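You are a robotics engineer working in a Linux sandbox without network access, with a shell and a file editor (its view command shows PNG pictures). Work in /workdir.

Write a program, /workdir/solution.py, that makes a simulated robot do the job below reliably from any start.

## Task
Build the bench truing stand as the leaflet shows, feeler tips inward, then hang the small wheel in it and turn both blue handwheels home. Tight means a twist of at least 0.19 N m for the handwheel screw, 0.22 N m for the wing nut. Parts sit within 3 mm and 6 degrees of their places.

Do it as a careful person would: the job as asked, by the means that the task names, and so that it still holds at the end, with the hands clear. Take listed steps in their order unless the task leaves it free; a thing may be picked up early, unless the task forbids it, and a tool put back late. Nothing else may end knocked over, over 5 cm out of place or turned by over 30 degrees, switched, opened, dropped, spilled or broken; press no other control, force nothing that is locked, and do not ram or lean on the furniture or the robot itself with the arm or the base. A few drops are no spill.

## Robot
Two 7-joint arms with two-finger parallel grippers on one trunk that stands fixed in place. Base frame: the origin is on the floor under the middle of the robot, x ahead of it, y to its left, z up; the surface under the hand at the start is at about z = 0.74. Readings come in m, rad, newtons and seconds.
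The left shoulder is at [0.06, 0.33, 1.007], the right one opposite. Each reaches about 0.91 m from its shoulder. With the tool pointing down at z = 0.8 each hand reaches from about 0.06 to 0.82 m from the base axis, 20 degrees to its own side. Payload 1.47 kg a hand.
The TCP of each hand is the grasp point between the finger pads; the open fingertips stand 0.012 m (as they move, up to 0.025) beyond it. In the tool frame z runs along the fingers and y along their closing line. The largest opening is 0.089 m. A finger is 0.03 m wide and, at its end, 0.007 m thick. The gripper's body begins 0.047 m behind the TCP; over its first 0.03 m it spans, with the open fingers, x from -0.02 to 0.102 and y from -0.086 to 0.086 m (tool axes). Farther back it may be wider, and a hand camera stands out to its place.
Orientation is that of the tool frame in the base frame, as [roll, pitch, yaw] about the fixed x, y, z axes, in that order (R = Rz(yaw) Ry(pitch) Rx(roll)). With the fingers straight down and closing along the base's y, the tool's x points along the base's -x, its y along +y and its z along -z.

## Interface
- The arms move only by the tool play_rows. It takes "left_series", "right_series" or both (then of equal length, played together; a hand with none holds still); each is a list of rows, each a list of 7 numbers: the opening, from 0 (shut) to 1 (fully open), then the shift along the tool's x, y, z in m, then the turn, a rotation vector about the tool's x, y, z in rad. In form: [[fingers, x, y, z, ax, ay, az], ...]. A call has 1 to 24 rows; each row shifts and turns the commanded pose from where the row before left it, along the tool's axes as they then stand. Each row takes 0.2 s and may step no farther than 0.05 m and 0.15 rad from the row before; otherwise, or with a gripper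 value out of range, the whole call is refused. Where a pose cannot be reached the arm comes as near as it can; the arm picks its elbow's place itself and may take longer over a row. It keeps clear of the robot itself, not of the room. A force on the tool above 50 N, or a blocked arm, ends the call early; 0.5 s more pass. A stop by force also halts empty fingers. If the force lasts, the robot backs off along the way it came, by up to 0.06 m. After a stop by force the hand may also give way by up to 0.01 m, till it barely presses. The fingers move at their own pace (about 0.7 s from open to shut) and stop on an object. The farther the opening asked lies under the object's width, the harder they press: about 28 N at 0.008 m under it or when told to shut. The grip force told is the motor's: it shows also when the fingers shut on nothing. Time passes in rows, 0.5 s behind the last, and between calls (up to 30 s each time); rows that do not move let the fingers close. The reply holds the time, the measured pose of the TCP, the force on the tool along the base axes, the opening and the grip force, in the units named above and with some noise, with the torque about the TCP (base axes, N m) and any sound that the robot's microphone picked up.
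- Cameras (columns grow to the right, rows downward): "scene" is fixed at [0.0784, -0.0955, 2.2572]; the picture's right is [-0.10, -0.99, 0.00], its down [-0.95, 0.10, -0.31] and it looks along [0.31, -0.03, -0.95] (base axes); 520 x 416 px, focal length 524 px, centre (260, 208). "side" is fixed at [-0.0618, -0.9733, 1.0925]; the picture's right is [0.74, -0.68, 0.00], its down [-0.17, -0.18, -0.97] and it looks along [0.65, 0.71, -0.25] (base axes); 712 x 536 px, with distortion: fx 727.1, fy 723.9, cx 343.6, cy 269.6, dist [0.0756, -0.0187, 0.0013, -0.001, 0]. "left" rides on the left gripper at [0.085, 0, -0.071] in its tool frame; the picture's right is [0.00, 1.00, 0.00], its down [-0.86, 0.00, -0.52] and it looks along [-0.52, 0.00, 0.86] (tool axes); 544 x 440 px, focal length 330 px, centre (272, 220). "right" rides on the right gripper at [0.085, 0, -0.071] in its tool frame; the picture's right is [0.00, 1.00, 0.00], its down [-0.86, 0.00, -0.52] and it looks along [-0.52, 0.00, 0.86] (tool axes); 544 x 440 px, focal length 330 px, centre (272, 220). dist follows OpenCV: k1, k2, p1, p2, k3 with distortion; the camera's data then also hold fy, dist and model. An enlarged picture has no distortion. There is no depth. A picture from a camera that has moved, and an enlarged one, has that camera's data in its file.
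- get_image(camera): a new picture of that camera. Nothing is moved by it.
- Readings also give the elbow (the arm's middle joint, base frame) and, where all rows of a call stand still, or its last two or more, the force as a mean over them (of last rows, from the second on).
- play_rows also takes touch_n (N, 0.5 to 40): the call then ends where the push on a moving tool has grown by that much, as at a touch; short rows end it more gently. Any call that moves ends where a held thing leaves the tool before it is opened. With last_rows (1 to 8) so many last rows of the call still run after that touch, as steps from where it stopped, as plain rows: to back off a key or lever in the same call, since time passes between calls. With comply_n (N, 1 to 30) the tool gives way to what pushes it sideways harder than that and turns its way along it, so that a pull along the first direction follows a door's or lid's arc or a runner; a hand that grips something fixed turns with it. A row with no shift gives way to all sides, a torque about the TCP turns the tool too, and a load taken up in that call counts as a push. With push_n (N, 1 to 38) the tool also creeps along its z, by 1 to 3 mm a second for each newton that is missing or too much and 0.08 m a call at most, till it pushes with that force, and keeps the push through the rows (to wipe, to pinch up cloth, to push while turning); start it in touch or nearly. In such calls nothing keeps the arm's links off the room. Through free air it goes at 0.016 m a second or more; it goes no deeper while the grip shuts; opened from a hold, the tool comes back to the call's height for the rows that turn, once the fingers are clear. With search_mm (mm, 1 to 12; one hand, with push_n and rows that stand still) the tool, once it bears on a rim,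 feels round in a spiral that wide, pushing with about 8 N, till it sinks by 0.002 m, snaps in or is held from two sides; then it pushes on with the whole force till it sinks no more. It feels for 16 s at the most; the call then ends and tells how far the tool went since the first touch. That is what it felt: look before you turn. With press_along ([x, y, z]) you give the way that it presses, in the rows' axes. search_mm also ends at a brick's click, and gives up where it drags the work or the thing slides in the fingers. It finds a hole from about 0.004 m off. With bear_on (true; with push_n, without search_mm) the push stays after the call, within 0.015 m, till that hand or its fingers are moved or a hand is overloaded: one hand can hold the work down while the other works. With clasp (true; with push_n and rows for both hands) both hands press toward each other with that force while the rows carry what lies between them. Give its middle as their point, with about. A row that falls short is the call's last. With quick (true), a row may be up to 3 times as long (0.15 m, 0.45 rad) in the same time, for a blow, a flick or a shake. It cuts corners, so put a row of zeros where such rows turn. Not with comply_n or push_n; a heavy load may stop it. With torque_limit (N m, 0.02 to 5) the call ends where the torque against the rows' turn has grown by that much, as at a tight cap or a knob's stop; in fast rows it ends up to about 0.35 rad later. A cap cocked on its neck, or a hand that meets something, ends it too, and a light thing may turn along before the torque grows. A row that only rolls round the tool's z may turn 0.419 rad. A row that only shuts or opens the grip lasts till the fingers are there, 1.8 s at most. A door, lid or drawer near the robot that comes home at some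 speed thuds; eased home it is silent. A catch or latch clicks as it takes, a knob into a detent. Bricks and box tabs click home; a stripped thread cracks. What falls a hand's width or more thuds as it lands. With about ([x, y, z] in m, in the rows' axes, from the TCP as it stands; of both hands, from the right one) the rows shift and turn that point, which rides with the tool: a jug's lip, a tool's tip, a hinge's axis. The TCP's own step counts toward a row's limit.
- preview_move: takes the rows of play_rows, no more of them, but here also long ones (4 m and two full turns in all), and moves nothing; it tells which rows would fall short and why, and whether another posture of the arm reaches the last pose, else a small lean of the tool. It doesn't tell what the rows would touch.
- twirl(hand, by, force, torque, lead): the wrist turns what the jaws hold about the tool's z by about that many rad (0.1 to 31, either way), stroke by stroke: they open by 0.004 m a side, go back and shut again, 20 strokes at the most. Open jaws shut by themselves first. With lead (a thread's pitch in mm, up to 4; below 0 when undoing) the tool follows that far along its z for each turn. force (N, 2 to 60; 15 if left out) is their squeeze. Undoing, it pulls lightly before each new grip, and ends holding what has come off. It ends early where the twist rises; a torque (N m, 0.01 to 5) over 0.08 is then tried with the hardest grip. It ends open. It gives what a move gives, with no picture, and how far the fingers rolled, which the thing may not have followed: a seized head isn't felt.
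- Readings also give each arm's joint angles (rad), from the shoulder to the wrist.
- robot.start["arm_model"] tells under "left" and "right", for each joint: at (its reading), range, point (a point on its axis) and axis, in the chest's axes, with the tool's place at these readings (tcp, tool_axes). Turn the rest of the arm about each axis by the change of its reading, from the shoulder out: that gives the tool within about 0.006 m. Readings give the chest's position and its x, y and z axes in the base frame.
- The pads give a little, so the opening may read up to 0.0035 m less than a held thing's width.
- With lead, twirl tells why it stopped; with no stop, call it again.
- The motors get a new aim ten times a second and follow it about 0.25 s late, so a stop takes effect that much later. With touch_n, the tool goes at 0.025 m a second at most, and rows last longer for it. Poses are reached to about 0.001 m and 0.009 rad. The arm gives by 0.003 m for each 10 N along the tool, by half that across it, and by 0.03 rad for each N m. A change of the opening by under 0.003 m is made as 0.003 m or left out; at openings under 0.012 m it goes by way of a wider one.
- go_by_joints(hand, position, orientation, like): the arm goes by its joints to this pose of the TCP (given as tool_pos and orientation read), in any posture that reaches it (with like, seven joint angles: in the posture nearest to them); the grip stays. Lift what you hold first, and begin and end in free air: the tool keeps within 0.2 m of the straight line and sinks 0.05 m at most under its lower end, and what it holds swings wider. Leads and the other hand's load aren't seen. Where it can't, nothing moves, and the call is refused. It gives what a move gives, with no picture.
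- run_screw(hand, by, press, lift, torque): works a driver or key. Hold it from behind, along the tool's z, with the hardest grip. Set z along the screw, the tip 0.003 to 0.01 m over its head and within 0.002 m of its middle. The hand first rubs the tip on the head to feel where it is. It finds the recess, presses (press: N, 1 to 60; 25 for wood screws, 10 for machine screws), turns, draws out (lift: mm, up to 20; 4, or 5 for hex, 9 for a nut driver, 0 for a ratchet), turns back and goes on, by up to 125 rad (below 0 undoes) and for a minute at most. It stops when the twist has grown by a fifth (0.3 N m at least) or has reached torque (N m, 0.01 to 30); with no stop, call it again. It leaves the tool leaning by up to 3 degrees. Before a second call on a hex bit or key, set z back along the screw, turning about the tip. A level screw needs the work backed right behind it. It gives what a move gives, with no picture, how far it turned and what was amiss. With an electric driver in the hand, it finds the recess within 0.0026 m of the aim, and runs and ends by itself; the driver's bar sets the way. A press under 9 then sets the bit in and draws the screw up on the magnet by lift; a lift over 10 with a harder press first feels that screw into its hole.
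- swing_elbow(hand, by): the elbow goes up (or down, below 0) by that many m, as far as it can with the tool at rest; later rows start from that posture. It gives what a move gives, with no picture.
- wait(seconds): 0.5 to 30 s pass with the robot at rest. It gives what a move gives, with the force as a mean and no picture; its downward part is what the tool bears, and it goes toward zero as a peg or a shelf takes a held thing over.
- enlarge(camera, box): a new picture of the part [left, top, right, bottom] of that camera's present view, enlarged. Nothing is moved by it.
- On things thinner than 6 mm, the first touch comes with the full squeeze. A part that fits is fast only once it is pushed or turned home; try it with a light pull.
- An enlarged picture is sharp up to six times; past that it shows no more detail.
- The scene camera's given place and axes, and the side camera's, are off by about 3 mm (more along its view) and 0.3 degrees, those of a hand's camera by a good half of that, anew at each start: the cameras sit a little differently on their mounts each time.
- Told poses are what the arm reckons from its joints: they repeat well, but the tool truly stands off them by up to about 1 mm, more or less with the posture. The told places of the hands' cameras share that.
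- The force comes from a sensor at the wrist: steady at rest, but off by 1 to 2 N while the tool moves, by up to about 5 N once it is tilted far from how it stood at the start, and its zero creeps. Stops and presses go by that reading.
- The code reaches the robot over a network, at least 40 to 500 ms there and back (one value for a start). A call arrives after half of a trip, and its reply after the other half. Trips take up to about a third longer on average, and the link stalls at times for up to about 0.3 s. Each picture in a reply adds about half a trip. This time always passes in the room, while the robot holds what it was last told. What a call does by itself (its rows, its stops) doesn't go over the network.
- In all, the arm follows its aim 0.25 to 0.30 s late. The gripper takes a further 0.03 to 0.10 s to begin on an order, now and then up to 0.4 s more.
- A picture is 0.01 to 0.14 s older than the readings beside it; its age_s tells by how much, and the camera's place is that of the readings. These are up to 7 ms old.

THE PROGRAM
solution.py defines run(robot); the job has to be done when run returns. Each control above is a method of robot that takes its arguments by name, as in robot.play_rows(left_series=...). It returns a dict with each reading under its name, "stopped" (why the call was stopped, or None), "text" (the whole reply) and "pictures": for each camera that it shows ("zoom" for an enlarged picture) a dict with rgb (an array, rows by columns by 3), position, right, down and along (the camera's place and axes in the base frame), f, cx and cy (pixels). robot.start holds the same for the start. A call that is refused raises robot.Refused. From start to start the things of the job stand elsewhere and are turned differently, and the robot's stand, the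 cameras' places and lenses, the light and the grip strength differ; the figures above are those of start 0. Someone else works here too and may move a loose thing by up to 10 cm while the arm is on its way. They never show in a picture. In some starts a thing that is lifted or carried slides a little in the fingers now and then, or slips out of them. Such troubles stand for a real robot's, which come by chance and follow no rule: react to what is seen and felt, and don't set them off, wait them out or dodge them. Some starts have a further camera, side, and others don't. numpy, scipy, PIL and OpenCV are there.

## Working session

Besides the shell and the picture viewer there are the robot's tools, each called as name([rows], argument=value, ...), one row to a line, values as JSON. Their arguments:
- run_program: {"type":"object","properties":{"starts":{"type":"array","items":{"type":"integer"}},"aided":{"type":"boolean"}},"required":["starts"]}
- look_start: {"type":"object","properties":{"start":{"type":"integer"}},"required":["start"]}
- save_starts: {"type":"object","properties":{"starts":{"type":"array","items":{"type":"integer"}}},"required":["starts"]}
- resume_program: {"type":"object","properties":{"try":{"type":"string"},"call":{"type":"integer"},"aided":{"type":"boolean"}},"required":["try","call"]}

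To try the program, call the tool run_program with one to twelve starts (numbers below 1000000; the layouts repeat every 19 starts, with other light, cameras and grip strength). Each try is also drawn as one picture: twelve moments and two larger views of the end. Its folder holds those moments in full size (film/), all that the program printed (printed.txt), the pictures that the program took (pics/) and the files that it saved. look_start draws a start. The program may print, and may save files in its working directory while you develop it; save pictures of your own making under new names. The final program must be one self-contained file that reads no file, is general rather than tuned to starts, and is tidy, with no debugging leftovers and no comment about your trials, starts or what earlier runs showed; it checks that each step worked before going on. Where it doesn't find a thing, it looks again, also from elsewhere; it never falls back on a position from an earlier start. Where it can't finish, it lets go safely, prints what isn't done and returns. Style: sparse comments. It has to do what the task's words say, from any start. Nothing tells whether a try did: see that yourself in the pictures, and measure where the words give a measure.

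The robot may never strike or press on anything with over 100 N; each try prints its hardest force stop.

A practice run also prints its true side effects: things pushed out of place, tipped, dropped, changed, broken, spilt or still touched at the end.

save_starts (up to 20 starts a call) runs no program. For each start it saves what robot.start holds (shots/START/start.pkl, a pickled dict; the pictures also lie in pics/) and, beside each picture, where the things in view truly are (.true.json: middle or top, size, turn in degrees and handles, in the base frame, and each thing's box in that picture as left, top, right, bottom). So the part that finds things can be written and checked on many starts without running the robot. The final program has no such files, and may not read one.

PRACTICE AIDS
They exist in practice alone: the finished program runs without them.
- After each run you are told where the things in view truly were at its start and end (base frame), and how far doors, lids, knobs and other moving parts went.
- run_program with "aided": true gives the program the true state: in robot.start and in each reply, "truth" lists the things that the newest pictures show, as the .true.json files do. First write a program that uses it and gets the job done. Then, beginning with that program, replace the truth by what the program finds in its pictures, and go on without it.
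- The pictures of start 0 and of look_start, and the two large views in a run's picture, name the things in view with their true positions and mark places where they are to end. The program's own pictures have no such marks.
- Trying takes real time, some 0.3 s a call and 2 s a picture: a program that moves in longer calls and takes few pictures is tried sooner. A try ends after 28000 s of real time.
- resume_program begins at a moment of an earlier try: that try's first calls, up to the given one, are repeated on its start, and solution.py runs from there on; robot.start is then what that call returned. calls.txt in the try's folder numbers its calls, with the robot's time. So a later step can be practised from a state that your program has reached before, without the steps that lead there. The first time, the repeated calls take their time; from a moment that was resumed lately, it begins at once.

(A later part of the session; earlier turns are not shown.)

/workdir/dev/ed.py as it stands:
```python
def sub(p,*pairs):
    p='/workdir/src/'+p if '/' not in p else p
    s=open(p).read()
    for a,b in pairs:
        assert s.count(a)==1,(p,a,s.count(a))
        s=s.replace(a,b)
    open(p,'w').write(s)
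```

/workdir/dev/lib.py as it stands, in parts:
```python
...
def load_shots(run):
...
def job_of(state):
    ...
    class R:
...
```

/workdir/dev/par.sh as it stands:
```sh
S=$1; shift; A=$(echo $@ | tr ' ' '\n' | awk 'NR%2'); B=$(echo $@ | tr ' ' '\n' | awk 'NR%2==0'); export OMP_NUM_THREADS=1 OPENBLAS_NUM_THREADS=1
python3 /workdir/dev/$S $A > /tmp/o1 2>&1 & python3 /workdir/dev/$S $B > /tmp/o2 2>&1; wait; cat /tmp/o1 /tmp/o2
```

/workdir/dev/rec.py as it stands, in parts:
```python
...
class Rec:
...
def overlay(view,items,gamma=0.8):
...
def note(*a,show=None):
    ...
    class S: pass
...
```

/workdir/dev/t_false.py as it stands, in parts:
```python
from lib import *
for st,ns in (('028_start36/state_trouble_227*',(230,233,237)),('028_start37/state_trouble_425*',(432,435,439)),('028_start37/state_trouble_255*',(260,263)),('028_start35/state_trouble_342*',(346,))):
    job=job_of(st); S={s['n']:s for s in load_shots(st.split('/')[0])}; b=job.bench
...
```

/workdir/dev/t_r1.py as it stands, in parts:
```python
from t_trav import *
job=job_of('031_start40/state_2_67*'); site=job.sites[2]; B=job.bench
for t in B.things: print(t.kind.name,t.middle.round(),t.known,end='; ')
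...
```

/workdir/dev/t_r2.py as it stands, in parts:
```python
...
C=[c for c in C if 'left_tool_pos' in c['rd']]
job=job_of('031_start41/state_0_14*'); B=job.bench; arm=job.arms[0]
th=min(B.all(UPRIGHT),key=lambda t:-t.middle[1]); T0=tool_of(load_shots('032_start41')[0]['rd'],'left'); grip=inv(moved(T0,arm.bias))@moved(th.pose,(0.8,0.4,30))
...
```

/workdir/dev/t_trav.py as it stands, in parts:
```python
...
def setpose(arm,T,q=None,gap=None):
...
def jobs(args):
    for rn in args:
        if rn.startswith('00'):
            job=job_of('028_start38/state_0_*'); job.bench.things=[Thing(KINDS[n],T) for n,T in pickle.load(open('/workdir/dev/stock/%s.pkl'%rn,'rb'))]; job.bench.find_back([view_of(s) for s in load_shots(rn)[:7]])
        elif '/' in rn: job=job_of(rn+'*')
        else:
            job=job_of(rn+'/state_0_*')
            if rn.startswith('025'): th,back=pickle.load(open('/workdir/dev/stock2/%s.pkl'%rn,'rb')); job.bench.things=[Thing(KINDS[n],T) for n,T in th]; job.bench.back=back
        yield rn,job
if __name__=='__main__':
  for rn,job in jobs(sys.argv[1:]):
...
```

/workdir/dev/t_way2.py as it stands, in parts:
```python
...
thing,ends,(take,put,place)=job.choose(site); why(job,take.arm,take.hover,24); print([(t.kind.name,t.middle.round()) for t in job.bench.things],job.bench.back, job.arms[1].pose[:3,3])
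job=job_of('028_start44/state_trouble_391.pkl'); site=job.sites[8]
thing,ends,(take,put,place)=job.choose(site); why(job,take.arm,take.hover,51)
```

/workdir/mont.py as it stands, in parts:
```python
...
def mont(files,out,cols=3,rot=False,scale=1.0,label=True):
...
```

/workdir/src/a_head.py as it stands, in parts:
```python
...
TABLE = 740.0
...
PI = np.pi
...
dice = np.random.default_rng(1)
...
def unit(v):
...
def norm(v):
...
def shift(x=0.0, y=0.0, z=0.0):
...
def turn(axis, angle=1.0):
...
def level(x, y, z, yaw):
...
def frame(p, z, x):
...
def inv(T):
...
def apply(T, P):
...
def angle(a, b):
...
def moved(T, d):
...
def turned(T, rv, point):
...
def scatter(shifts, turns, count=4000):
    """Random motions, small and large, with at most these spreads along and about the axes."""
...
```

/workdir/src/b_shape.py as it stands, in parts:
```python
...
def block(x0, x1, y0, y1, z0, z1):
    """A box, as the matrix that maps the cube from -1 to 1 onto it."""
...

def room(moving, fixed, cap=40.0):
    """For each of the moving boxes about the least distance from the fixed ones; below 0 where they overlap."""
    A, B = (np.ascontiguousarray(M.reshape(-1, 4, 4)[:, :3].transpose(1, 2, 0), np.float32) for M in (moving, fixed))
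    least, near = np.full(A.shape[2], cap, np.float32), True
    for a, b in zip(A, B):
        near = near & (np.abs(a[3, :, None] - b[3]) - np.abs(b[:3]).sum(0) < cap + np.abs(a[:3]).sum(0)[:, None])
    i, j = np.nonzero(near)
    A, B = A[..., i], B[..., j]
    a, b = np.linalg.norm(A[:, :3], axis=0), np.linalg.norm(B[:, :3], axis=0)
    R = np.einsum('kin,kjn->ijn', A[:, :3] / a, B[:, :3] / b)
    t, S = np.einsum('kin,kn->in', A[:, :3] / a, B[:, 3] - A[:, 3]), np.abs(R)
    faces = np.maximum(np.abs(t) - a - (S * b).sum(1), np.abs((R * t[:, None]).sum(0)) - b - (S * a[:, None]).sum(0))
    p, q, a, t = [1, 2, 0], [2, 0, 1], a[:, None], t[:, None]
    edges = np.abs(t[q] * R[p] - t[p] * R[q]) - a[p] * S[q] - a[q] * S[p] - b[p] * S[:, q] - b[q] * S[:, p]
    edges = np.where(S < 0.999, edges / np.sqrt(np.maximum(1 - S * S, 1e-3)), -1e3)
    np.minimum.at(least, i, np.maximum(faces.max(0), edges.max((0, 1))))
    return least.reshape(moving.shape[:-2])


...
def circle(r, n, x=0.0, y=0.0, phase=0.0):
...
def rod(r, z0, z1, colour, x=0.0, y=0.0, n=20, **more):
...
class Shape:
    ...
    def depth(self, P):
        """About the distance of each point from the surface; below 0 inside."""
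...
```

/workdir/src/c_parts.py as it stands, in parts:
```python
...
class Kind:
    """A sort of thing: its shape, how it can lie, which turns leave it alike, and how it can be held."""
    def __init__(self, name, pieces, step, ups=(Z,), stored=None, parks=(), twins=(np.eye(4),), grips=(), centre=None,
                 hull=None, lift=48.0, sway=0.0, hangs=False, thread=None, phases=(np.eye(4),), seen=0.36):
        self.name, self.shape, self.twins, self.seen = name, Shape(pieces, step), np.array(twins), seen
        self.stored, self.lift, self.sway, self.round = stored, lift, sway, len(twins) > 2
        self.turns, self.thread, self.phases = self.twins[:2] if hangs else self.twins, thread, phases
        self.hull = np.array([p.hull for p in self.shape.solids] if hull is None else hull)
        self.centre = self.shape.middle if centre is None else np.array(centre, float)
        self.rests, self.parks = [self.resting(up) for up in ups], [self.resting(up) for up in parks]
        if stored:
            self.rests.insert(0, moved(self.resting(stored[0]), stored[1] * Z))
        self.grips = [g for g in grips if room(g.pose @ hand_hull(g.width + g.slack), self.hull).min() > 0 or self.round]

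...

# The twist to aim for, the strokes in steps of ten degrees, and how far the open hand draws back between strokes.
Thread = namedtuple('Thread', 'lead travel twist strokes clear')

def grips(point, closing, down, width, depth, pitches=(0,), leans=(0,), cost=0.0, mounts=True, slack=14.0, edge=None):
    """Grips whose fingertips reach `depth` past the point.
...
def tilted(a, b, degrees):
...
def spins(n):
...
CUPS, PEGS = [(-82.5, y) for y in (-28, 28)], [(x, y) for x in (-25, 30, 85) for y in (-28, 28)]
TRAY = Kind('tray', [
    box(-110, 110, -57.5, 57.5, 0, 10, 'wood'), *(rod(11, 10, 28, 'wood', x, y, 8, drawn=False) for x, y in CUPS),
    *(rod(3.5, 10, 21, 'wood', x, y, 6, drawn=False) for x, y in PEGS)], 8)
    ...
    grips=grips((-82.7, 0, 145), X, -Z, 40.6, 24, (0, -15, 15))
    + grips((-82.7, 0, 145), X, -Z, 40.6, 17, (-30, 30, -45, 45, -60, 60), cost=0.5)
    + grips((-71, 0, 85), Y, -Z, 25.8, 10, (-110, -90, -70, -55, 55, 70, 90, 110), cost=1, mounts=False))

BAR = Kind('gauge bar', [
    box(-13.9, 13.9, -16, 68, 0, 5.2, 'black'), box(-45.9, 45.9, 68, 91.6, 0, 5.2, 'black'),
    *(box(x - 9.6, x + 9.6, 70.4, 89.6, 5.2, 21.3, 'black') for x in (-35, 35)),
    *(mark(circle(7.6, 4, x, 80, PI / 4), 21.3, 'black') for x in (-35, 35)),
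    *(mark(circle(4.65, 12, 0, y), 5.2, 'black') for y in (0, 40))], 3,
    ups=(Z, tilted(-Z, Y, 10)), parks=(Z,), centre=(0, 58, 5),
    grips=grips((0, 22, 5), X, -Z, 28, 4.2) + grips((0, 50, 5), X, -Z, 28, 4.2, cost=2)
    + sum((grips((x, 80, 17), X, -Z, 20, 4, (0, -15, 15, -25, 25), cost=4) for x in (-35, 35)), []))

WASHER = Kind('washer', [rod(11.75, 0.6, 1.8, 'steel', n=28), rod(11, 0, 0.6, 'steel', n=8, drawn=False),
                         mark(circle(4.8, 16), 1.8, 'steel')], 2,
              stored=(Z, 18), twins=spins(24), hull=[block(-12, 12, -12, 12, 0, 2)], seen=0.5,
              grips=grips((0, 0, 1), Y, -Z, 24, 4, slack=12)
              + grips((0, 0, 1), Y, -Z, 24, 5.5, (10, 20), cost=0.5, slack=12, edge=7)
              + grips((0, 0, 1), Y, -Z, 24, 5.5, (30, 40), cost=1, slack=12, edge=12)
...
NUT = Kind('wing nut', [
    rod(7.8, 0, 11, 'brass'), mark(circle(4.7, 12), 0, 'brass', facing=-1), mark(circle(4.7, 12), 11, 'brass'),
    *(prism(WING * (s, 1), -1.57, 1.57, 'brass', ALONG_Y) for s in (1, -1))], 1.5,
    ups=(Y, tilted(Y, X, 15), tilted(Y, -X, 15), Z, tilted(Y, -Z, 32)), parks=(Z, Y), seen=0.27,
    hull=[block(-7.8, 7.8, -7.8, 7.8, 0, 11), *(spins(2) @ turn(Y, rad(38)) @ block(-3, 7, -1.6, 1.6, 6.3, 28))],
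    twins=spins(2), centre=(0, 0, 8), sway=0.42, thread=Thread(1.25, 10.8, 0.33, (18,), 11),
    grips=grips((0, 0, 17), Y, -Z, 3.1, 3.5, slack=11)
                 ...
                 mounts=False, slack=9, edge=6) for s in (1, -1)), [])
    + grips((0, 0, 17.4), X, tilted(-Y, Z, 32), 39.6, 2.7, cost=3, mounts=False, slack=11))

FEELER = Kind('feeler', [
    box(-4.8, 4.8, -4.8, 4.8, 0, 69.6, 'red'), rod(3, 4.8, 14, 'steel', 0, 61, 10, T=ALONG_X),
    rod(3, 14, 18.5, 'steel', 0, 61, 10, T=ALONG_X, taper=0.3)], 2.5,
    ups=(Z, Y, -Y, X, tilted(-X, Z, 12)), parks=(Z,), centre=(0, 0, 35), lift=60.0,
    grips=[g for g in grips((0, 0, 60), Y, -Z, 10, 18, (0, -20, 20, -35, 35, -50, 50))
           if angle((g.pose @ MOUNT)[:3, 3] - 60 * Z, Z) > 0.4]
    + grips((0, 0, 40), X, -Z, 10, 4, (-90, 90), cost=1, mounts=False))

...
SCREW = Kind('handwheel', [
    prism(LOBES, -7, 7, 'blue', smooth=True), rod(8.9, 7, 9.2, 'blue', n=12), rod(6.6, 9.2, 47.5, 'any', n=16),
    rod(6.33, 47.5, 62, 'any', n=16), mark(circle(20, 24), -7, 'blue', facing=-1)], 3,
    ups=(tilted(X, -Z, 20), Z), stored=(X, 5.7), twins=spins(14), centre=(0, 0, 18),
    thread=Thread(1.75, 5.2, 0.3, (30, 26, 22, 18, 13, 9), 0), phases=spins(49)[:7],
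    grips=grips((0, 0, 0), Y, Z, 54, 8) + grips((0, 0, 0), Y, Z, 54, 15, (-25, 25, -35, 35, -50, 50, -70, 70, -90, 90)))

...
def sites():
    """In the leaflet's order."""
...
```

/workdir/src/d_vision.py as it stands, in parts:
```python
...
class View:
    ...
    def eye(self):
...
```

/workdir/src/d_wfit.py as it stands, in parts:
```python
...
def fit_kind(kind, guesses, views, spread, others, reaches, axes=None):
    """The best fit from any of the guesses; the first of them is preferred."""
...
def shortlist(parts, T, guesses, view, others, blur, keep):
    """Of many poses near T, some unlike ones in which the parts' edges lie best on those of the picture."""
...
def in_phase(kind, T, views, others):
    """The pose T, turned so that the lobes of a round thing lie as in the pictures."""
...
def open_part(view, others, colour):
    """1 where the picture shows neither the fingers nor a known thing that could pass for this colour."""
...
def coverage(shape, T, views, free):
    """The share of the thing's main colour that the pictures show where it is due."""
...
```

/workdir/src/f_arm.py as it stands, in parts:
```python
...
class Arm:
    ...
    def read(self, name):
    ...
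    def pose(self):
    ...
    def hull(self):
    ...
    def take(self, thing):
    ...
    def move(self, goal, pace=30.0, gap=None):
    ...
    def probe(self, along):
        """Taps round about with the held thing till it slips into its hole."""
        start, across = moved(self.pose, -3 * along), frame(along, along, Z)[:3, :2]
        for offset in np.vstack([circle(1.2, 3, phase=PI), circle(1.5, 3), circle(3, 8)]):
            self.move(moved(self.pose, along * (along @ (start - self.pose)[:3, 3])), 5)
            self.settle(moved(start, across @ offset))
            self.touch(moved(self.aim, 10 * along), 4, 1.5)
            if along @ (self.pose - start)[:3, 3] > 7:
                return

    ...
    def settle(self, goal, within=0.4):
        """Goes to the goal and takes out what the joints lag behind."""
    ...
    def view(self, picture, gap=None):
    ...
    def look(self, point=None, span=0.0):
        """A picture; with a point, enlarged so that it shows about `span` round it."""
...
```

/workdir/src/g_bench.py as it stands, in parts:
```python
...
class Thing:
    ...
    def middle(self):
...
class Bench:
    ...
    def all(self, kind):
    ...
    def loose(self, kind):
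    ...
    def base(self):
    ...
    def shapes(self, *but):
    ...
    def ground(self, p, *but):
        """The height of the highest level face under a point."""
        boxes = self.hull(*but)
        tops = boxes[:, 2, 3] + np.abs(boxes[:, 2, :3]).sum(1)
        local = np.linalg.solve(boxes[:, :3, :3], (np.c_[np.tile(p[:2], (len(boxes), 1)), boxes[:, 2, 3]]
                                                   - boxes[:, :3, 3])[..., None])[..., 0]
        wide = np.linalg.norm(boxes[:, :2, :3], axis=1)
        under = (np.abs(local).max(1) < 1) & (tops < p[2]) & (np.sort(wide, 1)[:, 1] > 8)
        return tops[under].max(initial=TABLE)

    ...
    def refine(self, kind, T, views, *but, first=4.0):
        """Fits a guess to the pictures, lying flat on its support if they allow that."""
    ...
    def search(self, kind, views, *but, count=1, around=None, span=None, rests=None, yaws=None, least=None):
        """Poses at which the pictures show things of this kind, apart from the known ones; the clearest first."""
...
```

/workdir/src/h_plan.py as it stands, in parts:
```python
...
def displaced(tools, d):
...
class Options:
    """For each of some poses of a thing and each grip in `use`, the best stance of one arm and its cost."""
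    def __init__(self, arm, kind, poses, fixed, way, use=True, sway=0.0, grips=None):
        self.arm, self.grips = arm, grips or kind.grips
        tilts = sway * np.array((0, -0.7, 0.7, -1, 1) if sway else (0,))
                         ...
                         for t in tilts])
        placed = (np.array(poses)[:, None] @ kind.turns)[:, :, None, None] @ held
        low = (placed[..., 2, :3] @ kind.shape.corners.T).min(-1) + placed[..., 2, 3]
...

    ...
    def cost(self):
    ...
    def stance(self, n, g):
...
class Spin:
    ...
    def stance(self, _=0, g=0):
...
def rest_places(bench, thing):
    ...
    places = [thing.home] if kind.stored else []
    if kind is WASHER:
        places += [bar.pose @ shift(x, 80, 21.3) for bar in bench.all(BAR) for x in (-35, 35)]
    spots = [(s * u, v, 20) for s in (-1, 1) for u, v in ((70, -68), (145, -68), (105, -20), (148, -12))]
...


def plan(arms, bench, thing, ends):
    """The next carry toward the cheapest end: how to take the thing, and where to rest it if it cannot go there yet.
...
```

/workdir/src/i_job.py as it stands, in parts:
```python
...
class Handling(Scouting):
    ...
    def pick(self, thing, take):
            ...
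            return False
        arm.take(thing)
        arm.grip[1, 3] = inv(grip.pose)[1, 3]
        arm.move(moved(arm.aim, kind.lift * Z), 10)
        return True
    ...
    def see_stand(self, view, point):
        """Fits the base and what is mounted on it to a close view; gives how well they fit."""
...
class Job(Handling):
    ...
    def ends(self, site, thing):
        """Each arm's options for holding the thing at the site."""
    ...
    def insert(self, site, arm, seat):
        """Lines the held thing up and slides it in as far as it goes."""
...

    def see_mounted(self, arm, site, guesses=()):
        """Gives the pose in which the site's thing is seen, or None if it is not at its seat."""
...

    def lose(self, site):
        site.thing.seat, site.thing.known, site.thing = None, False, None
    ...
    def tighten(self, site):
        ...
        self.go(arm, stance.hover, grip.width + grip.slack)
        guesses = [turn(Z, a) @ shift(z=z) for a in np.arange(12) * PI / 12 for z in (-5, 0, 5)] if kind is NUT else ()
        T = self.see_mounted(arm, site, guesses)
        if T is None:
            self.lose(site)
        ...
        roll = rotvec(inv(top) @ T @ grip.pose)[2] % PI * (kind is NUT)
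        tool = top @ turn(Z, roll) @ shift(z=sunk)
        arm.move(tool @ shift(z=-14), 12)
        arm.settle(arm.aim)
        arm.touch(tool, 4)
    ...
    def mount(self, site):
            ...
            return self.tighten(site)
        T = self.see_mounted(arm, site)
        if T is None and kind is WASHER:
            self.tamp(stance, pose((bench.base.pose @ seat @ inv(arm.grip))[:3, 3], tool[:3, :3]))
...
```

```bash
cd /workdir; cat /tmp/stand.txt; ./lg 036:39 296 700 120 | tr '\n' ' ' | sed 's/[0-9]* TRY/\n&/g'
```

```text
34 103 gaug old 0.49 new 0.49 [ 0.6 -1.   0.1] | shoved 7 -> 0.49 err 5.4
34 187 wash old 0.54 new 0.54 [-0.5 -1.  -0.7] | shoved 10 -> 0.28 err 46.1
34 570 feel old 0.64 new 0.64 [-0.8 -0.6  0.1] | shoved 12 -> 0.68 err 1.3
34 624 whee old 0.58 new 0.58 [ 1.   3.3 -1.1] | shoved 5 -> 0.58 err 0.0
028_start34 14
39 103 wash old 0.39 new 0.39 [ 1.1 -1.4 -1. ] | shoved 20 -> 0.31 err 1.5
39 127 wash old 0.52 new 0.52 [-1.2  0.4 -0.7] | shoved 17 -> 0.10 err 17.4
031_start39 14
45 94 gaug old 0.51 new 0.51 [ 0.7 -0.7 -0.1] | shoved 6 -> 0.51 err 7.6
031_start45 21
38 104 gaug old 0.56 new 0.56 [ 0.5 -0.1 -0.1] | shoved 11 -> 0.57 err 10.2
38 180 wash old 0.44 new 0.44 [-0.3 -0.5 -1. ] | shoved 15 -> 0.14 err 14.6
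028_start38 11
 296 resumed 540.10 540.10;  299 held 0.60 0.62 (-0.5 0.1 -0.3) (0.1 0.2 0.4); stand 0.41 (1.5 -0.1 -0.1) -0.23; aim (1.4 0.3 -0);  
310 TRY 1.50 0 (1.8 -0.1 16.3) (-1.2 -1 0.8);  311 out (1.4 0.3 33.6);  
317 TRY -1.50 0 (-2.7 -0.1 27.2) (-0 -0 0.4);  318 press (-2.4 0.1 27.2) (0.8 -0.8 2.6);  402 probed (-0.4 2.1 27);  403 out (-0.8 1.4 34.3);  
409 TRY 0 1.50 (0.1 0.7 25.9) (0.7 -0.3 0.7);  410 press (0.5 0.6 25.6) (-0.1 -1.1 2.4);  427 probed (1 -0.5 18.9);  428 out (0.7 -0.4 33.8);  
435 TRY 0 -1.50 (0.1 -1.3 25.8) (1.2 1.3 0.7);  436 press (0.8 -0.9 24) (0.9 2 0.2);  449 probed (1.6 -0.1 17.5);  450 out (1.9 -0.2 33.5);  452 held 0.66 0.64 (0.8 0 -0.4) (0.1 0.1 0.2); stand 0.34 (-0.1 0.3 -0.2) 0.03; aim (-0.1 -0.5 -0.2);  
462 TRY 2.50 0 (2.3 0 16.4) (-0.9 -1.7 0.6);  463 out (3.3 0.7 33.8);  
469 TRY -2.50 0 (-3.3 -0.2 27.6) (0.3 -0 0.8);  470 press (-2.6 -0.2 27.6) (-0.5 -1 2.9);  517 probed (0.6 -0.5 20.4);  518 out (0.2 -1.1 34.1);  
524 TRY 0 2.50 (-0.4 2 27.4) (-0.1 -0.1 0.9);  525 press (-0.3 2.1 27.4) (-0.4 -0.9 3);  569 probed (1.4 0 20.6);  570 out (1 0.3 34.5);  
576 TRY 0 -2.50 (0.7 -1.3 22.2) (0.9 2.1 -0.9);  577 press (0.8 -1.1 21.3) (1.6 2.3 1.3);  578 out (0.5 -2.2 34.1);  
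```

```bash
cd /workdir; cat > dev/t_tilt.py <<'E'
from lib import *
import re
exec(open('/workdir/dev/rec.py').read(),globals())
for run in sys.argv[1:]:
    d=glob.glob('/workdir/runs/'+run)[0]; S={s['n']:s for s in load_shots(run)}; sts=sorted((int(f.split('_')[-1][:-4]),f) for f in glob.glob(d+'/state_*pkl'))
    for l in open(d+'/log.txt'):
        m=re.search(r'\[(\d+) .*\] relocate handwheel ([\d.]+) (.*)',l)
        if m:
            n=int(m.group(1)); job=job_of([f for c,f in sts if c<=n][-1][14:]); s=S[n]; arm=job.arms[s['cam']=='right']; arm.readings.update(s['rd']); view=arm.view(s['pic'])
            th=min(job.bench.loose(SCREW),key=lambda t:norm(t.middle-view.eye)); o=job.bench.shapes(th)
            sup,T=job.bench.refine(SCREW,in_phase(SCREW,th.pose,[view],o),[view],th)
            U,s2=fit_kind(SCREW,[T],[view],(3,3,3,0.1,0.1,0.1),o,(2,1.5,1,0.7,0.5,0.4,0.4))
            print(run[-2:],n,'%.2f %.2f'%(sup,s2),'z knob %.1f %.1f tip %.1f %.1f'%(T[2,3],U[2,3],apply(T,62*Z)[2],apply(U,62*Z)[2]),'sight',apply(inv(frame(T[:3,3],T[:3,2],Z)),view.eye).round())
E
bash dev/par.sh t_tilt.py 035_start39 028_start34 031_start45 031_start39 027_start14 028_start38 2>&1 | tail -20
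```

```text
39 292 0.66 0.65 z knob 772.0 772.6 tip 771.9 772.1 sight [  91.    3. -124.]
39 413 0.63 0.62 z knob 772.4 772.5 tip 772.4 772.3 sight [  90.    3. -134.]
45 643 0.74 0.74 z knob 771.9 772.3 tip 771.8 771.7 sight [133.   9. -84.]
45 679 0.74 0.74 z knob 771.8 771.7 tip 771.7 771.4 sight [  96.  -25. -124.]
45 681 0.75 0.76 z knob 771.9 772.0 tip 771.7 771.6 sight [  96.   -0. -126.]
45 720 0.00 0.00 z knob 787.1 787.1 tip 765.9 765.9 sight [ 169. -318.   45.]
45 724 0.16 0.16 z knob 787.2 787.1 tip 766.0 765.9 sight [  65. -508.  -15.]
45 762 0.44 0.50 z knob 751.0 750.3 tip 813.0 812.3 sight [  5. -41. 176.]
34 635 0.79 0.77 z knob 771.9 772.1 tip 771.7 771.6 sight [  97.   -3. -125.]
34 698 0.66 0.66 z knob 772.0 772.3 tip 771.8 771.9 sight [  96.   -4. -128.]
39 546 0.62 0.58 z knob 771.9 772.2 tip 771.8 770.7 sight [  49.    7. -151.]
39 603 0.70 0.68 z knob 771.9 772.3 tip 771.8 772.1 sight [134.  -2. -85.]
```

```bash
cd /workdir; ./mm 4 0.6 031_start39/ov_0631* 031_start45/ov_0671* 031_start39/ov_0571* 028_start34/ov_0660*
```

```text
['ov_0631_mounted.png', 'ov_0671_mounted.png', 'ov_0571_mounted.png', 'ov_0660_mounted.png']
```

View /tmp/m.png

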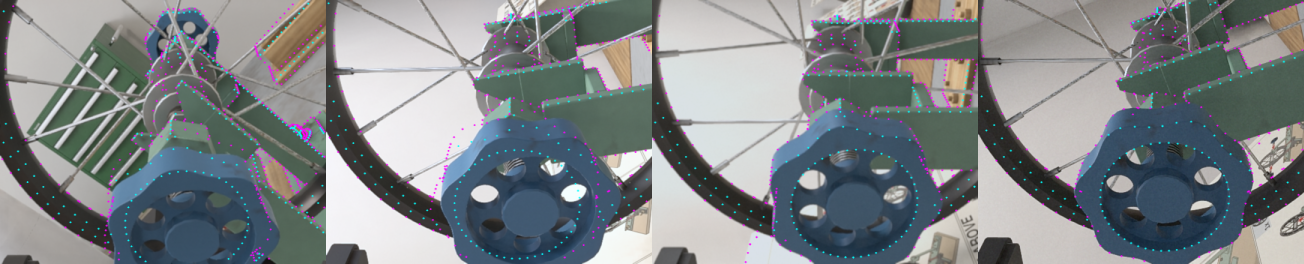

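```bash
cd /workdir; python3 - <<'E'
import sys; sys.path.insert(0,'dev')
from ed import sub
s=open('src/i_job.py').read(); a=s.index('    def see_mounted('); b=s.index('    def lose(')
s=s[:a]+'''    def see_mounted(self, arm, site):
        """Gives the pose in which the site's thing is seen, or None if it is not at its seat."""
        bench, thing, kind, seat = self.bench, site.thing, site.kind, site.thing.seat
        thing.pose, thing.seat, thing.known = bench.base.pose @ seat, None, True
        point = thing.middle if kind.thread else apply(thing.pose, site.focus) + 10 * Z
        view = arm.look(point, site.span)
        self.see_stand(view, point)
        thing.pose, thing.seat, others = bench.base.pose @ seat, seat, bench.shapes(thing)
        guesses, spread, axes = [thing.pose], (3, 3, 3, 0.03, 0.03, 0.1), None
        if kind.thread:
            spread, axes = (0.7, 0.7, 3, 0.06, 0.06, 0.1), thing.pose @ shift(z=kind.thread.pivot)
            loose = axes @ scatter((0.7, 0.7, 6), (0.12, 0.12, 0)) @ dice.choice(spins(98), 4000) @ inv(axes) @ thing.pose
            guesses += shortlist([(kind.shape, np.eye(4))], thing.pose, loose, view, others, 0.6, 12)
        T, support = fit_kind(kind, guesses, [view], spread, others, (3, 2, 1.3, 0.9, 0.6), axes)
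        aside = norm(np.cross(apply(T, kind.shape.middle) - thing.middle, unit(thing.middle - view.eye)))
        shown = coverage(kind.shape, T, [view], [open_part(view, (), kind.shape.colour)]) * bool(kind.thread)
        note('mounted', support, aside, shown, (T - thing.pose)[:3, 3], np.degrees(angle(T[:3, 2], thing.pose[:3, 2])), show=(view, others + [(kind.shape, T)]))
        return T if shown > 0.5 or support > site.seen and aside < site.play else None

'''+s[b:]
open('src/i_job.py','w').write(s)
sub('i_job.py',
("""        guesses = [turn(Z, a) @ shift(z=z) for a in np.arange(12) * PI / 12 for z in (-5, 0, 5)] if kind is NUT else ()
        T = self.see_mounted(arm, site, guesses)
""","""        T = self.see_mounted(arm, site)
"""),
("""        tool = top @ turn(Z, roll) @ shift(z=sunk)
        arm.move(tool @ shift(z=-14), 12)
""","""        upright = top @ turn(Z, roll) @ shift(z=sunk)
        sag = np.cross(top[:3, 2], (T @ grip.pose)[:3, 2])
        tool = turned(upright, sag * (kind is SCREW and norm(sag) > 0.04), apply(T, kind.thread.pivot * Z))
        arm.move(tool @ shift(z=-14), 12)
"""),
("""        arm.take(thing)
        if sunk < 2:""","""        arm.take(thing)
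        arm.settle(upright)
        if sunk < 2:"""))
s=open('src/i_job.py').read().replace("upright = top","straight = top").replace("turned(upright,","turned(straight,").replace("settle(upright)","settle(straight)"); open('src/i_job.py','w').write(s)
sub('c_parts.py',("""# The twist to aim for, the strokes in steps of ten degrees, and how far the open hand draws back between strokes.
Thread = namedtuple('Thread', 'lead travel twist strokes clear')""","""# `twist` is aimed for, `strokes` count in steps of ten degrees, the open hand draws back by `clear` between strokes,
# and a thing that is not yet on its thread may tilt about its point at `pivot`.
Thread = namedtuple('Thread', 'lead travel twist strokes clear pivot')"""),("(18,), 11)","(18,), 11, 0)"),("13, 9), 0)","13, 9), 0, 43)"))
sub('f_arm.py',("circle(1.2, 3, phase=PI), circle(1.5, 3), circle(3, 8)]","circle(1.4, 3), circle(1.8, 3, phase=PI), circle(3.2, 7)]"))
E
cat > dev/t_mnt.py <<'E'
from lib import *
import lib
exec(open('/workdir/dev/rec.py').read(),globals()); ims=[]
for run,n,st,k in (('031_start39',631,'13_598',13),('031_start45',671,'12_*',12),('031_start39',571,'12_541',12),('028_start34',660,'12_*',12),('028_start34',723,'13_*',13)):
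    job=job_of(run+'/state_'+st+'*'); s={s['n']:s for s in load_shots(run)}[n]; arm=job.arms[s['cam']=='right']; arm.readings.update(s['rd']); arm.look=lambda *a:arm.view(s['pic'])
    site=job.sites[k]; site.thing=job.bench.loose(SCREW)[0]; site.thing.seat=site.seat; t0=time.time()
    lib.note=lambda *a,show=None:(print(*[round(x,2) if isinstance(x,float) else x for x in a]),show and ims.append(overlay(*show)))
    job.see_mounted(arm,site); print('%.1fs'%(time.time()-t0))
mont(ims,'/tmp/m.png',cols=5,scale=0.5)
E
python3 dev/t_mnt.py | grep -v stand
```

```text
mounted 0.61 3.9 0.8831259 [-1.09 -4.13 -4.05] 4.32
3.1s
mounted 0.65 2.59 0.8648736 [ 1.15  3.33 -3.73] 4.62
3.1s
mounted 0.61 1.89 0.8484106 [-0.53  1.08 -3.65] 4.68
1.7s
mounted 0.69 1.74 0.8476511 [-0.34 -0.51 -0.01] 0.52
3.3s
mounted 0.64 0.36 0.8538327 [-0.29  0.9  -0.21] 0.61
2.5s
```

```bash
cd /workdir; cat > dev/t_mc.py <<'E'
from t_trav import *
import lib
RUNS=['031_start39','031_start40','031_start41','031_start42','031_start43','031_start45','028_start34','028_start35','028_start36','028_start37','028_start38','028_start44']
def staged(rn,k):
    job=job_of(rn+'/state_0_*'); B=job.bench
    for site in job.sites[:k]:
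        goal=B.base.pose@site.seat; th=min(B.loose(site.kind),key=lambda t:norm(t.middle-goal[:3,3])); site.thing=th; site.done=True
        th.seat=site.seat@(shift(0,0,-11)@turn(Z,rng.uniform(0,PI)) if site.kind is NUT else shift(0,0,-5) if site.kind is WASHER else np.eye(4)); th.pose=B.base.pose@th.seat
    for a in job.arms: setpose(a,a.berth)
    return job
def drop(job,site,rests=None):
    B=job.bench; kind=site.kind; goal=(B.base.pose@site.seat)[:3,3]; th=min(B.loose(kind),key=lambda t:norm(t.middle-goal))
    while 1:
        p=th.middle+(goal-th.middle)*np.clip(rng.uniform(-0.2,1.2),0,1)+rng.normal(0,25,3); rs=rests or kind.rests[bool(kind.stored):]; r=rng.integers(len(rs))
        z=B.ground(np.r_[p[:2],TABLE+35],th); T=level(*p[:2],z,rng.uniform(0,2*PI))@rs[r]
        if room(moved(T,1.5*Z)@kind.hull,B.hull(th)).min()>0 and p[0]>230: th.pose=T; return th,r
def solve(job,site,th):
    o=''
    for _ in range(4):
        E=job.ends(site,th); c=plan(job.arms,job.bench,th,np.array([e.cost[0] for e in E]))
        if c is None: return None
        take,put,place=c; o+=take.arm.side[0].upper()+str(site.kind.grips.index(take.grip))
        if put is None: return o
        th.pose=place
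    return None
def near(job,th):
    d=sorted((room(moved(th.pose,1.5*Z)@th.kind.hull,t.pose@t.kind.hull,60).min(),t.kind.name[:4]) for t in job.bench.things if t is not th and (t.pose@t.kind.hull)[:,2,3].max()>0)
    return ' '.join('%s%.0f'%(n,x) for x,n in d[:2])
if __name__=='__main__':
  for a in sys.argv[1:]:
    name,n=a.split(':'); rng=np.random.default_rng(5); ks=[k for k,s in enumerate(sites()) if s.kind.name.startswith(name)]; R=[]; t0=time.time(); bad=[]
    for i in range(int(n)):
        rn=RUNS[i%12]; k=rng.choice(ks); job=staged(rn,k); site=job.sites[k]; th,r=drop(job,site); T=th.pose; o=solve(job,site,th); R.append((r,o)); th.pose=T
        if o is None: bad.append((rn,k,T)); print('   ',rn[-2:],k,'rest',r,th.middle.round(),'onbase',apply(inv(job.bench.base.pose),th.middle).round(),near(job,th),flush=True)
    pickle.dump(bad,open('/tmp/bad_%s.pkl'%name,'wb'))
    print(name,'fail',{int(r):'%d/%d'%(sum(o is None for q,o in R if q==r),sum(q==r for q,o in R)) for r in sorted({q for q,_ in R})},'%.0fs'%(time.time()-t0),flush=True)
E
time bash dev/par.sh t_mc.py wing:72 wash:60 gau:30 upr:30 feel:30 hand:24 whe:12 2>&1 | cut -c1-110
```

```text
    38 7 rest 3 [ 732. -348.  751.] onbase [239. 164.  11.] leaf14 base60
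    39 6 rest 4 [ 616. -100.  751.] onbase [139. 250.  11.] leaf0 base60
    45 6 rest 3 [526. -66. 777.] onbase [12. 85. 37.] base2 upri30
    35 6 rest 4 [ 624. -167.  751.] onbase [239. 180.  11.] leaf0 base60
    42 7 rest 4 [426. -19. 767.] onbase [131.   6.  27.] base1 upri18
    42 7 rest 4 [471. -19. 779.] onbase [131.  51.  39.] wash0 upri0
    45 7 rest 3 [ 684. -430.  751.] onbase [376. 243.  12.] tray22 wing53
    35 7 rest 4 [ 613. -233.  747.] onbase [303. 164.   6.] tray14 leaf45
    36 6 rest 4 [516.  82. 773.] onbase [19. 55. 33.] base0 upri24
    38 6 rest 0 [ 552. -326.  748.] onbase [204. -14.   8.] base0 upri33
wing fail {0: '1/22', 1: '0/3', 2: '0/6', 3: '3/13', 4: '6/28'} 239s
    45 2 rest 1 [ 313. -519.  745.] onbase [ 466. -128.    6.] crad16 tray37
    35 2 rest 1 [331. -57. 765.] onbase [ 104. -103.   25.] base2 choc60
    36 2 rest 1 [ 372. -274.  745.] onbase [373. -92.   5.] crad1 tray1
    41 2 rest 1 [ 323. -448.  745.] onbase [431. -81.   5.] crad39 tray42
    42 2 rest 1 [373. 121. 770.] onbase [ -9. -47.  30.] base1 upri47
    43 2 rest 1 [ 357. -177.  765.] onbase [172. -77.  25.] base2 hand6
    45 2 rest 1 [ 305. -483.  745.] onbase [ 430. -136.    6.] crad18 tray38
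    34 2 rest 1 [ 449. -409.  745.] onbase [464. -95.   6.] tray12 feel35
    35 2 rest 1 [ 314. -359.  745.] onbase [ 404. -145.    4.] crad0 hand2
    36 2 rest 1 [ 362. -359.  745.] onbase [ 458. -103.    4.] tray17 crad19
    38 2 rest 1 [ 432. -486.  745.] onbase [ 355. -144.    5.] hand5 crad8
    44 2 rest 1 [517. -29. 765.] onbase [-112.  -51.   25.] base2 upri46
    39 2 rest 1 [ 245. -344.  745.] onbase [ 392. -115.    5.] crad12 hand30
    41 2 rest 1 [ 371. -116.  765.] onbase [ 98. -50.  25.] base2 upri21
    42 2 rest 1 [ 317. -392.  745.] onbase [ 504. -103.    4.] tray52 base60
gau fail {0: '0/15', 1: '15/15'} 8s
    39 10 rest 2 [ 397. -385.  773.] onbase [429.  37.  33.] tray2 base60
    41 10 rest 4 [460. -43. 771.] onbase [20. 35. 32.] base2 gaug8
    43 10 rest 4 [413. -85. 766.] onbase [ 85. -13.  26.] base1 upri17
    45 9 rest 2 [ 446. -288.  745.] onbase [234.   5.   6.] base8 upri37
    35 10 rest 3 [ 465. -234.  752.] onbase [292.  16.  11.] crad50 tray51
    36 9 rest 1 [ 422. -169.  745.] onbase [269. -41.   5.] crad25 hand49
    37 9 rest 1 [ 413. -162.  745.] onbase [234.  -8.   5.] base22 crad30
    44 10 rest 1 [474. -42. 765.] onbase [-132.  -11.   25.] base2 upri30
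    39 9 rest 2 [339. -80. 765.] onbase [125. -27.  25.] base2 upri31
    42 10 rest 2 [468. 114. 770.] onbase [-3. 48. 30.] base2 gaug2
    43 9 rest 4 [ 460. -283.  746.] onbase [286.  17.   6.] tray33 crad52
    45 10 rest 1 [ 388. -290.  745.] onbase [237. -53.   6.] base11 crad27
    34 9 rest 3 [585.  22. 777.] onbase [30. 32. 37.] base2 gaug8
    35 9 rest 4 [ 413. -318.  746.] onbase [372. -42.   6.] crad9 tray11
    36 10 rest 1 [ 441. -197.  745.] onbase [296. -22.   5.] tray36 crad36
    37 9 rest 2 [ 480. -204.  745.] onbase [276.  59.   5.] tray9 crad50
    38 10 rest 2 [ 568. -365.  745.] onbase [243.  -0.   5.] base22 tray37
    44 10 rest 2 [489. -39. 765.] onbase [-126.  -26.   25.] base2 upri44
    39 9 rest 1 [349. -80. 765.] onbase [125. -17.  25.] base2 upri24
    40 10 rest 3 [ 527. -133.  752.] onbase [221.  34.  12.] base2 upri20
    41 9 rest 1 [ 467. -352.  755.] onbase [329.  57.  15.] tray2 crad45
    42 10 rest 4 [ 476. -242.  756.] onbase [353.  56.  16.] tray1 base60
    45 9 rest 1 [ 448. -357.  745.] onbase [304.   7.   6.] tray13 crad39
feel fail {0: '0/7', 1: '8/8', 2: '7/7', 3: '3/3', 4: '5/5'} 29s
    39 11 rest 0 [464. 394. 795.] onbase [-351.   88.   55.] choc1 leaf4
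    40 11 rest 0 [578. 404. 795.] onbase [-317.   76.   56.] leaf6 choc12
    41 11 rest 0 [514. 265. 795.] onbase [-290.   74.   55.] choc9 leaf22
    45 11 rest 0 [536. 278. 795.] onbase [-332.   95.   54.] choc4 leaf26
    34 11 rest 0 [591. 339. 795.] onbase [-287.   31.   55.] choc1 base12
whe fail {0: '5/12'} 4s
    39 5 rest 0 [ 447. -168.  741.] onbase [211.  83.   1.] base5 upri23
    41 3 rest 0 [ 510. -324.  741.] onbase [298.  99.   1.] tray3 feel33
    42 3 rest 0 [ 488. -258.  751.] onbase [370.  68.  11.] tray1 feel20
    43 3 rest 0 [ 473. -385.  751.] onbase [389.  22.  11.] tray1 feel8
    45 5 rest 0 [ 452. -260.  741.] onbase [206.  12.   2.] base1 wing3
    36 3 rest 0 [ 494. -102.  741.] onbase [202.  32.   1.] base0 upri23
    40 3 rest 0 [583.  66. 766.] onbase [21. 87. 27.] base2 upri29
    40 3 rest 0 [540. 130. 766.] onbase [-43.  43.  26.] base2 upri3
    45 3 rest 0 [503. -95. 767.] onbase [41. 62. 27.] base2 upri5
wash fail {0: '9/60'} 25s
    41 0 rest 1 [479. 146. 785.] onbase [-170.   45.   45.] base3 choc60
    35 0 rest 1 [493. 273. 760.] onbase [-210.   86.   20.] base5 leaf8
    41 1 rest 1 [ 430. -174.  780.] onbase [152.  12.  40.] base2 crad48
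    43 0 rest 1 [657. 291. 760.] onbase [-269.  262.   20.] leaf1 choc2
    45 0 rest 4 [507.  88. 786.] onbase [-142.   66.   46.] leaf3 base7
    36 1 rest 3 [ 614. -192.  798.] onbase [293. 151.  58.] tray4 leaf9
    39 1 rest 4 [ 433. -303.  771.] onbase [346.  72.  31.] tray2 feel7
    40 0 rest 3 [581. 232. 824.] onbase [-145.   82.   84.] base2 leaf32
    41 0 rest 2 [465. 149. 785.] onbase [-172.   30.   45.] base7 leaf31
    42 1 rest 1 [ 601. -176.  760.] onbase [288. 181.  20.] leaf7 wing18
upr fail {0: '0/6', 1: '5/6', 2: '1/2', 3: '2/5', 4: '2/11'} 30s
    41 12 rest 1 [407. 233. 774.] onbase [-253.  -31.   34.] base28 crad37
    42 12 rest 1 [395. 301. 795.] onbase [-189.  -25.   55.] base2 crad8
    43 12 rest 0 [438. 221. 759.] onbase [-218.   37.   19.] crad7 base8
    35 12 rest 1 [402. 299. 774.] onbase [-244.   -3.   35.] crad6 base19
    36 13 rest 1 [ 450. -160.  774.] onbase [259. -13.  34.] base33 crad45
    37 13 rest 0 [ 371. -161.  759.] onbase [233. -49.  19.] crad7 base18
    38 12 rest 1 [450. 228. 774.] onbase [-357.  -75.   34.] crad24 base60
    44 12 rest 1 [ 288. -208.  774.] onbase [-328.  142.   35.] crad0 base60
    39 13 rest 1 [ 372. -197.  774.] onbase [242.   9.  35.] crad10 base20
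    41 12 rest 1 [410. 134. 795.] onbase [-154.  -23.   55.] base2 upri25
    42 12 rest 1 [402. 299. 795.] onbase [-187.  -18.   55.] base2 crad18
    45 13 rest 1 [ 372. -308.  774.] onbase [254. -68.  35.] crad4 base33
    36 13 rest 1 [ 400. -140.  774.] onbase [240. -62.  34.] base15 crad17
    37 12 rest 1 [397. 241. 794.] onbase [-168.  -22.   55.] base2 upri32
    38 12 rest 1 [573. 116. 774.] onbase [-236.   39.   35.] base9 crad18
    44 12 rest 1 [ 425. -187.  774.] onbase [-283.   11.   35.] crad1 tray46
hand fail {0: '2/10', 1: '14/14'} 3s
real	4m40.163s
user	5m13.142s
sys	0m10.753s
```

```bash
cd /workdir; python3 - <<'E'
import sys; sys.path.insert(0,'dev')
from ed import sub
sub('c_parts.py',
("        self.turns, self.thread, self.phases = self.twins[:2] if hangs else self.twins, thread, phases\n","        self.hangs, self.thread, self.phases = hangs, thread, phases\n"),
("""(-30, 30, -45, 45, -60, 60), cost=0.5)
""","""(-30, 30, -45, 45, -60, 60), cost=0.5)
    + grips((-82.7, 0, 145), X, -Z, 40.6, 9, (-45, 45, -60, 60, -75, 75, -90, 90), cost=3)
"""),
("    ups=(Z, tilted(-Z, Y, 10)), parks=(Z,), centre=(0, 58, 5),","    ups=(Z, tilted(-Z, Y, 10), tilted(-Y, -Z, 7)), parks=(Z, tilted(-Y, -Z, 7)), centre=(0, 58, 5),"),
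("""cost=4) for x in (-35, 35)), []))""","""cost=4) for x in (-35, 35)), [])
    + grips((0, 42, 2.6), X, -Z, 28, 2.2, (35, 45), cost=6, mounts=False, edge=14)
    + grips((0, 35, 2.6), X, Z, 28, 8, (-30, -45), cost=4, mounts=False, edge=8))"""),
("""    + grips((0, 0, 17.4), X, tilted(-Y, Z, 32), 39.6, 2.7, cost=3, mounts=False, slack=11))""",
"""    + grips((0, 0, 17.4), X, tilted(-Y, Z, 32), 39.6, 2.7, cost=3, mounts=False, slack=11)
    + grips((0, 0, 17.4), X, tilted(-Y, Z, 32), 39.6, 2.7, (-25, 25), cost=6, mounts=False, slack=9, edge=14)
    + grips((0, 0, 17.4), X, -Z, 39.6, 10, (0, -25, 25), cost=4, mounts=False, slack=10))"""),
("""    + grips((0, 0, 40), X, -Z, 10, 4, (-90, 90), cost=1, mounts=False))""",
"""    + [g for closing, down in ((X, Y), (X, -Y), (Y, X), (Y, -X))
       for g in grips((0, 0, 40), closing, down, 10, 4.2, (-25, 25, -40, 40), cost=3, mounts=False, slack=10, edge=11)
       if g.pose[2, 2] < 0])"""),
("(-25, 25, -35, 35, -50, 50, -70, 70, -90, 90)))","(25, 35, 50, 70, 90))\n    + grips((0, 0, 0), Y, -Z, 54, 6.3, (30, 45), cost=3, mounts=False, edge=10))"),
("KIT = {","""SPOT = Kind('spot', [rod(1, -1, 0, 'any', n=4)], 5, twins=spins(12),
            grips=grips((0, 0, 0), Y, -Z, 0, 0, slack=0) + grips((0, 0, 0), Y, -Z, 0, 0, (20, 40), slack=0, edge=15.3))

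KIT = {"""))
sub('h_plan.py',
("        placed = (np.array(poses)[:, None] @ kind.turns)[:, :, None, None] @ held","""        twins = kind.twins[:2] if kind.hangs and abs(poses[0][2, 2]) < 0.5 else kind.twins
        placed = (np.array(poses)[:, None] @ twins)[:, :, None, None] @ held"""),
("""    if kind is WASHER:
""","""    if kind is FEELER:
        places += [tray.pose @ level(x, y, 10, k * PI / 2) for tray in bench.all(TRAY) for x, y in CUPS for k in range(4)]
    if kind is WASHER:
"""),
("""def plan(arms""","""def drags(arms, bench, thing):
    \"\"\"Ways to draw a thing into the open with the fingertips: the stance and the shift, the most promising first.\"\"\"
    kind, T, fixed = thing.kind, thing.pose, bench.hull(thing)
    plumb = apply(T, kind.centre) + np.outer(np.arange(90, -10, -0.5), Z)
    top = plumb[np.argmax(kind.shape.depth(apply(inv(T), plumb)) < 0.3)]
    hull, low = T @ kind.hull, apply(T, kind.shape.corners)[:, 2].min()
    wedged, ways = min(room(displaced(hull, 2 * Z), fixed).min(), 0.5) - 0.5, []
    for way in np.c_[np.vstack([circle(25, 12), circle(55, 12)]), np.zeros(24)]:
        if min(room(displaced(hull, s * way + 2 * Z), fixed).min() for s in (0.15, 0.4, 0.7, 1)) > wedged:
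            floor = bench.ground(np.r_[(top + way)[:2], low + 2], thing)
            space = displaced(np.array([*hull, pose(top) @ block(-35, 35, -35, 35, 60, 200)]), way + (floor - low) * Z)
            free = room(space, fixed[peaks(fixed) > floor + 2], 30.0).min()
            ways.append((free - 0.15 * max(abs(top[0] + way[0] - 430), 110) + dice.normal(0, 2), way))
    for _, way in sorted(ways, key=lambda c: -c[0]):
        options = min((Options(arm, SPOT, [pose(top)], fixed, way) for arm in arms), key=lambda o: o.cost.min())
        if np.isfinite(options.cost.min()):
            yield options.stance(0, options.cost.argmin()), way


def plan(arms"""))
sub('b_shape.py',("def room(",'''def peaks(boxes):
    return boxes[:, 2, 3] + np.abs(boxes[:, 2, :3]).sum(1)


def room('''))
sub('g_bench.py',("        tops = boxes[:, 2, 3] + np.abs(boxes[:, 2, :3]).sum(1)\n","        tops = peaks(boxes)\n"))
sub('/workdir/dev/t_mc.py',("""        if o is None: bad.append""","""        for d in range(3):
            if o is None:
                for st,way in drags(job.arms,job.bench,th):
                    T=moved(T,way); low=apply(T,site.kind.shape.corners)[:,2].min(); th.pose=T=moved(T,(job.bench.ground(np.r_[apply(T,site.kind.centre)[:2],low+2],th)-low)*Z); o=solve(job,site,th); th.pose=T; R[-1]=(r,o and 'D'+o); break
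        if o is None: bad.append"""),("'%d/%d'%(sum(o is None for q,o in R if q==r),","'%d+%dd/%d'%(sum(o is None for q,o in R if q==r),sum(o is not None and o[0]=='D' for q,o in R if q==r),"))
E
python3 - <<'E'
import sys; sys.path.insert(0,'/workdir/dev')
from lib import *
print({k.name:len(k.grips) for k in KIT})
for g in BAR.grips[24:]: print(g.depth,g.pose[:3,2],g.pose[:3,0])
E
time bash dev/par.sh t_mc.py wing:60 wash:60 gau:30 upr:30 feel:30 hand:24 whe:12 2>&1 | cut -c1-110
```

```text
{'base': 0, 'leaflet': 0, 'tray': 0, 'upright': 43, 'gauge bar': 32, 'washer': 12, 'wing nut': 84, 'feeler': 26, 'wheel': 10, 'handwheel': 16}
2.2 [ 0.    0.57 -0.82] [0.   0.82 0.57]
2.2 [ 0.    0.57 -0.82] [ 0.   -0.82 -0.57]
2.2 [ 0.    0.71 -0.71] [0.   0.71 0.71]
2.2 [ 0.    0.71 -0.71] [ 0.   -0.71 -0.71]
8 [0.   0.5  0.87] [ 0.   -0.87  0.5 ]
8 [0.   0.5  0.87] [ 0.    0.87 -0.5 ]
8 [0.   0.71 0.71] [ 0.   -0.71  0.71]
8 [0.   0.71 0.71] [ 0.    0.71 -0.71]
    39 6 rest 4 [ 616. -100.  751.] onbase [139. 250.  11.] leaf0 base60
    35 6 rest 4 [ 624. -167.  751.] onbase [239. 180.  11.] leaf0 base60
wing fail {0: '0+0d/19', 1: '0+0d/2', 2: '0+0d/5', 3: '0+1d/10', 4: '2+2d/24'} 223s
    39 2 rest 2 [ 281. -353.  793.] onbase [399. -79.  53.] tray47 crad48
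    40 2 rest 1 [346. 100. 745.] onbase [  -9. -150.    4.] base-4 choc60
    45 2 rest 1 [ 331. -232.  765.] onbase [ 178. -110.   26.] base3 choc60
    34 2 rest 1 [ 379. -570.  745.] onbase [ 627. -162.    6.] base60 choc60
    37 2 rest 1 [ 245. -230.  745.] onbase [ 302. -176.    5.] crad34 hand57
    38 2 rest 1 [ 495. -670.  745.] onbase [543. -95.   5.] base60 choc60
    44 2 rest 2 [ 369. -324.  793.] onbase [-428.   42.   53.] crad35 hand58
    43 2 rest 1 [ 319. -454.  745.] onbase [ 445. -138.    5.] tray40 feel52
    45 2 rest 1 [ 317. -603.  745.] onbase [ 549. -124.    7.] base60 choc60
    35 2 rest 1 [ 323. -424.  745.] onbase [ 470. -141.    4.] base60 choc60
    36 2 rest 1 [ 334. -418.  745.] onbase [ 517. -131.    4.] wing31 tray34
    37 2 rest 2 [ 347. -396.  793.] onbase [468. -75.  53.] wing31 crad50
    44 2 rest 1 [538. -97. 765.] onbase [-174.  -84.   25.] base2 wing38
    39 2 rest 1 [ 294. -434.  745.] onbase [481. -64.   5.] tray34 base60
    41 2 rest 1 [ 312. -151.  765.] onbase [ 135. -107.   25.] base2 crad28
gau fail {0: '0+0d/10', 1: '12+0d/12', 2: '3+2d/8'} 63s
    42 10 rest 2 [468. 114. 770.] onbase [-3. 48. 30.] base2 gaug2
feel fail {0: '0+0d/7', 1: '0+2d/8', 2: '1+2d/7', 3: '0+1d/3', 4: '0+1d/5'} 38s
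    41 11 rest 0 [502. 244. 795.] onbase [-268.   63.   55.] base19 wing20
    34 11 rest 0 [544. 352. 795.] onbase [-298.  -16.   55.] choc5 hand8
whe fail {0: '2+0d/12'} 6s
    40 3 rest 0 [617. 100. 741.] onbase [-14. 121.   1.] base-1 leaf6
    45 3 rest 0 [503. -95. 767.] onbase [41. 62. 27.] base2 upri5
wash fail {0: '2+7d/60'} 24s
    43 0 rest 1 [682. 291. 760.] onbase [-266.  287.   20.] leaf2 choc11
    39 1 rest 4 [ 433. -303.  771.] onbase [346.  72.  31.] tray2 feel7
upr fail {0: '0+0d/6', 1: '1+0d/6', 2: '0+0d/2', 3: '0+2d/5', 4: '1+1d/11'} 37s
    41 12 rest 1 [487. 277. 774.] onbase [-300.   47.   34.] choc49 base60
    42 12 rest 1 [326. 231. 795.] onbase [-119.  -95.   55.] base2 gaug59
    35 12 rest 1 [292. 354. 774.] onbase [-308. -108.   35.] crad30 base60
    36 13 rest 1 [ 521. -172.  774.] onbase [273.  58.  34.] leaf40 tray40
    38 12 rest 1 [414. 310. 774.] onbase [-441. -106.   34.] base60 choc60
    44 12 rest 1 [ 288. -303.  774.] onbase [-422.  125.   35.] crad32 base60
    39 13 rest 1 [ 466. -212.  774.] onbase [255. 103.  34.] base35 tray44
    41 12 rest 1 [349. 121. 795.] onbase [-138.  -84.   55.] base2 choc60
    42 12 rest 1 [341. 242. 795.] onbase [-130.  -79.   55.] base2 crad58
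    45 13 rest 1 [ 427. -308.  774.] onbase [254. -13.  35.] base33 crad35
    36 13 rest 1 [ 481. -155.  774.] onbase [256.  19.  34.] base30 upri48
    37 12 rest 1 [372. 241. 794.] onbase [-169.  -47.   55.] base2 upri57
    38 12 rest 1 [633. 147. 774.] onbase [-263.  101.   35.] base35 crad46
    44 12 rest 1 [ 497. -174.  774.] onbase [-258.  -58.   35.] base30 tray32
hand fail {0: '0+2d/10', 1: '14+0d/14'} 14s
real	5m31.755s
user	6m32.261s
sys	0m10.720s
```

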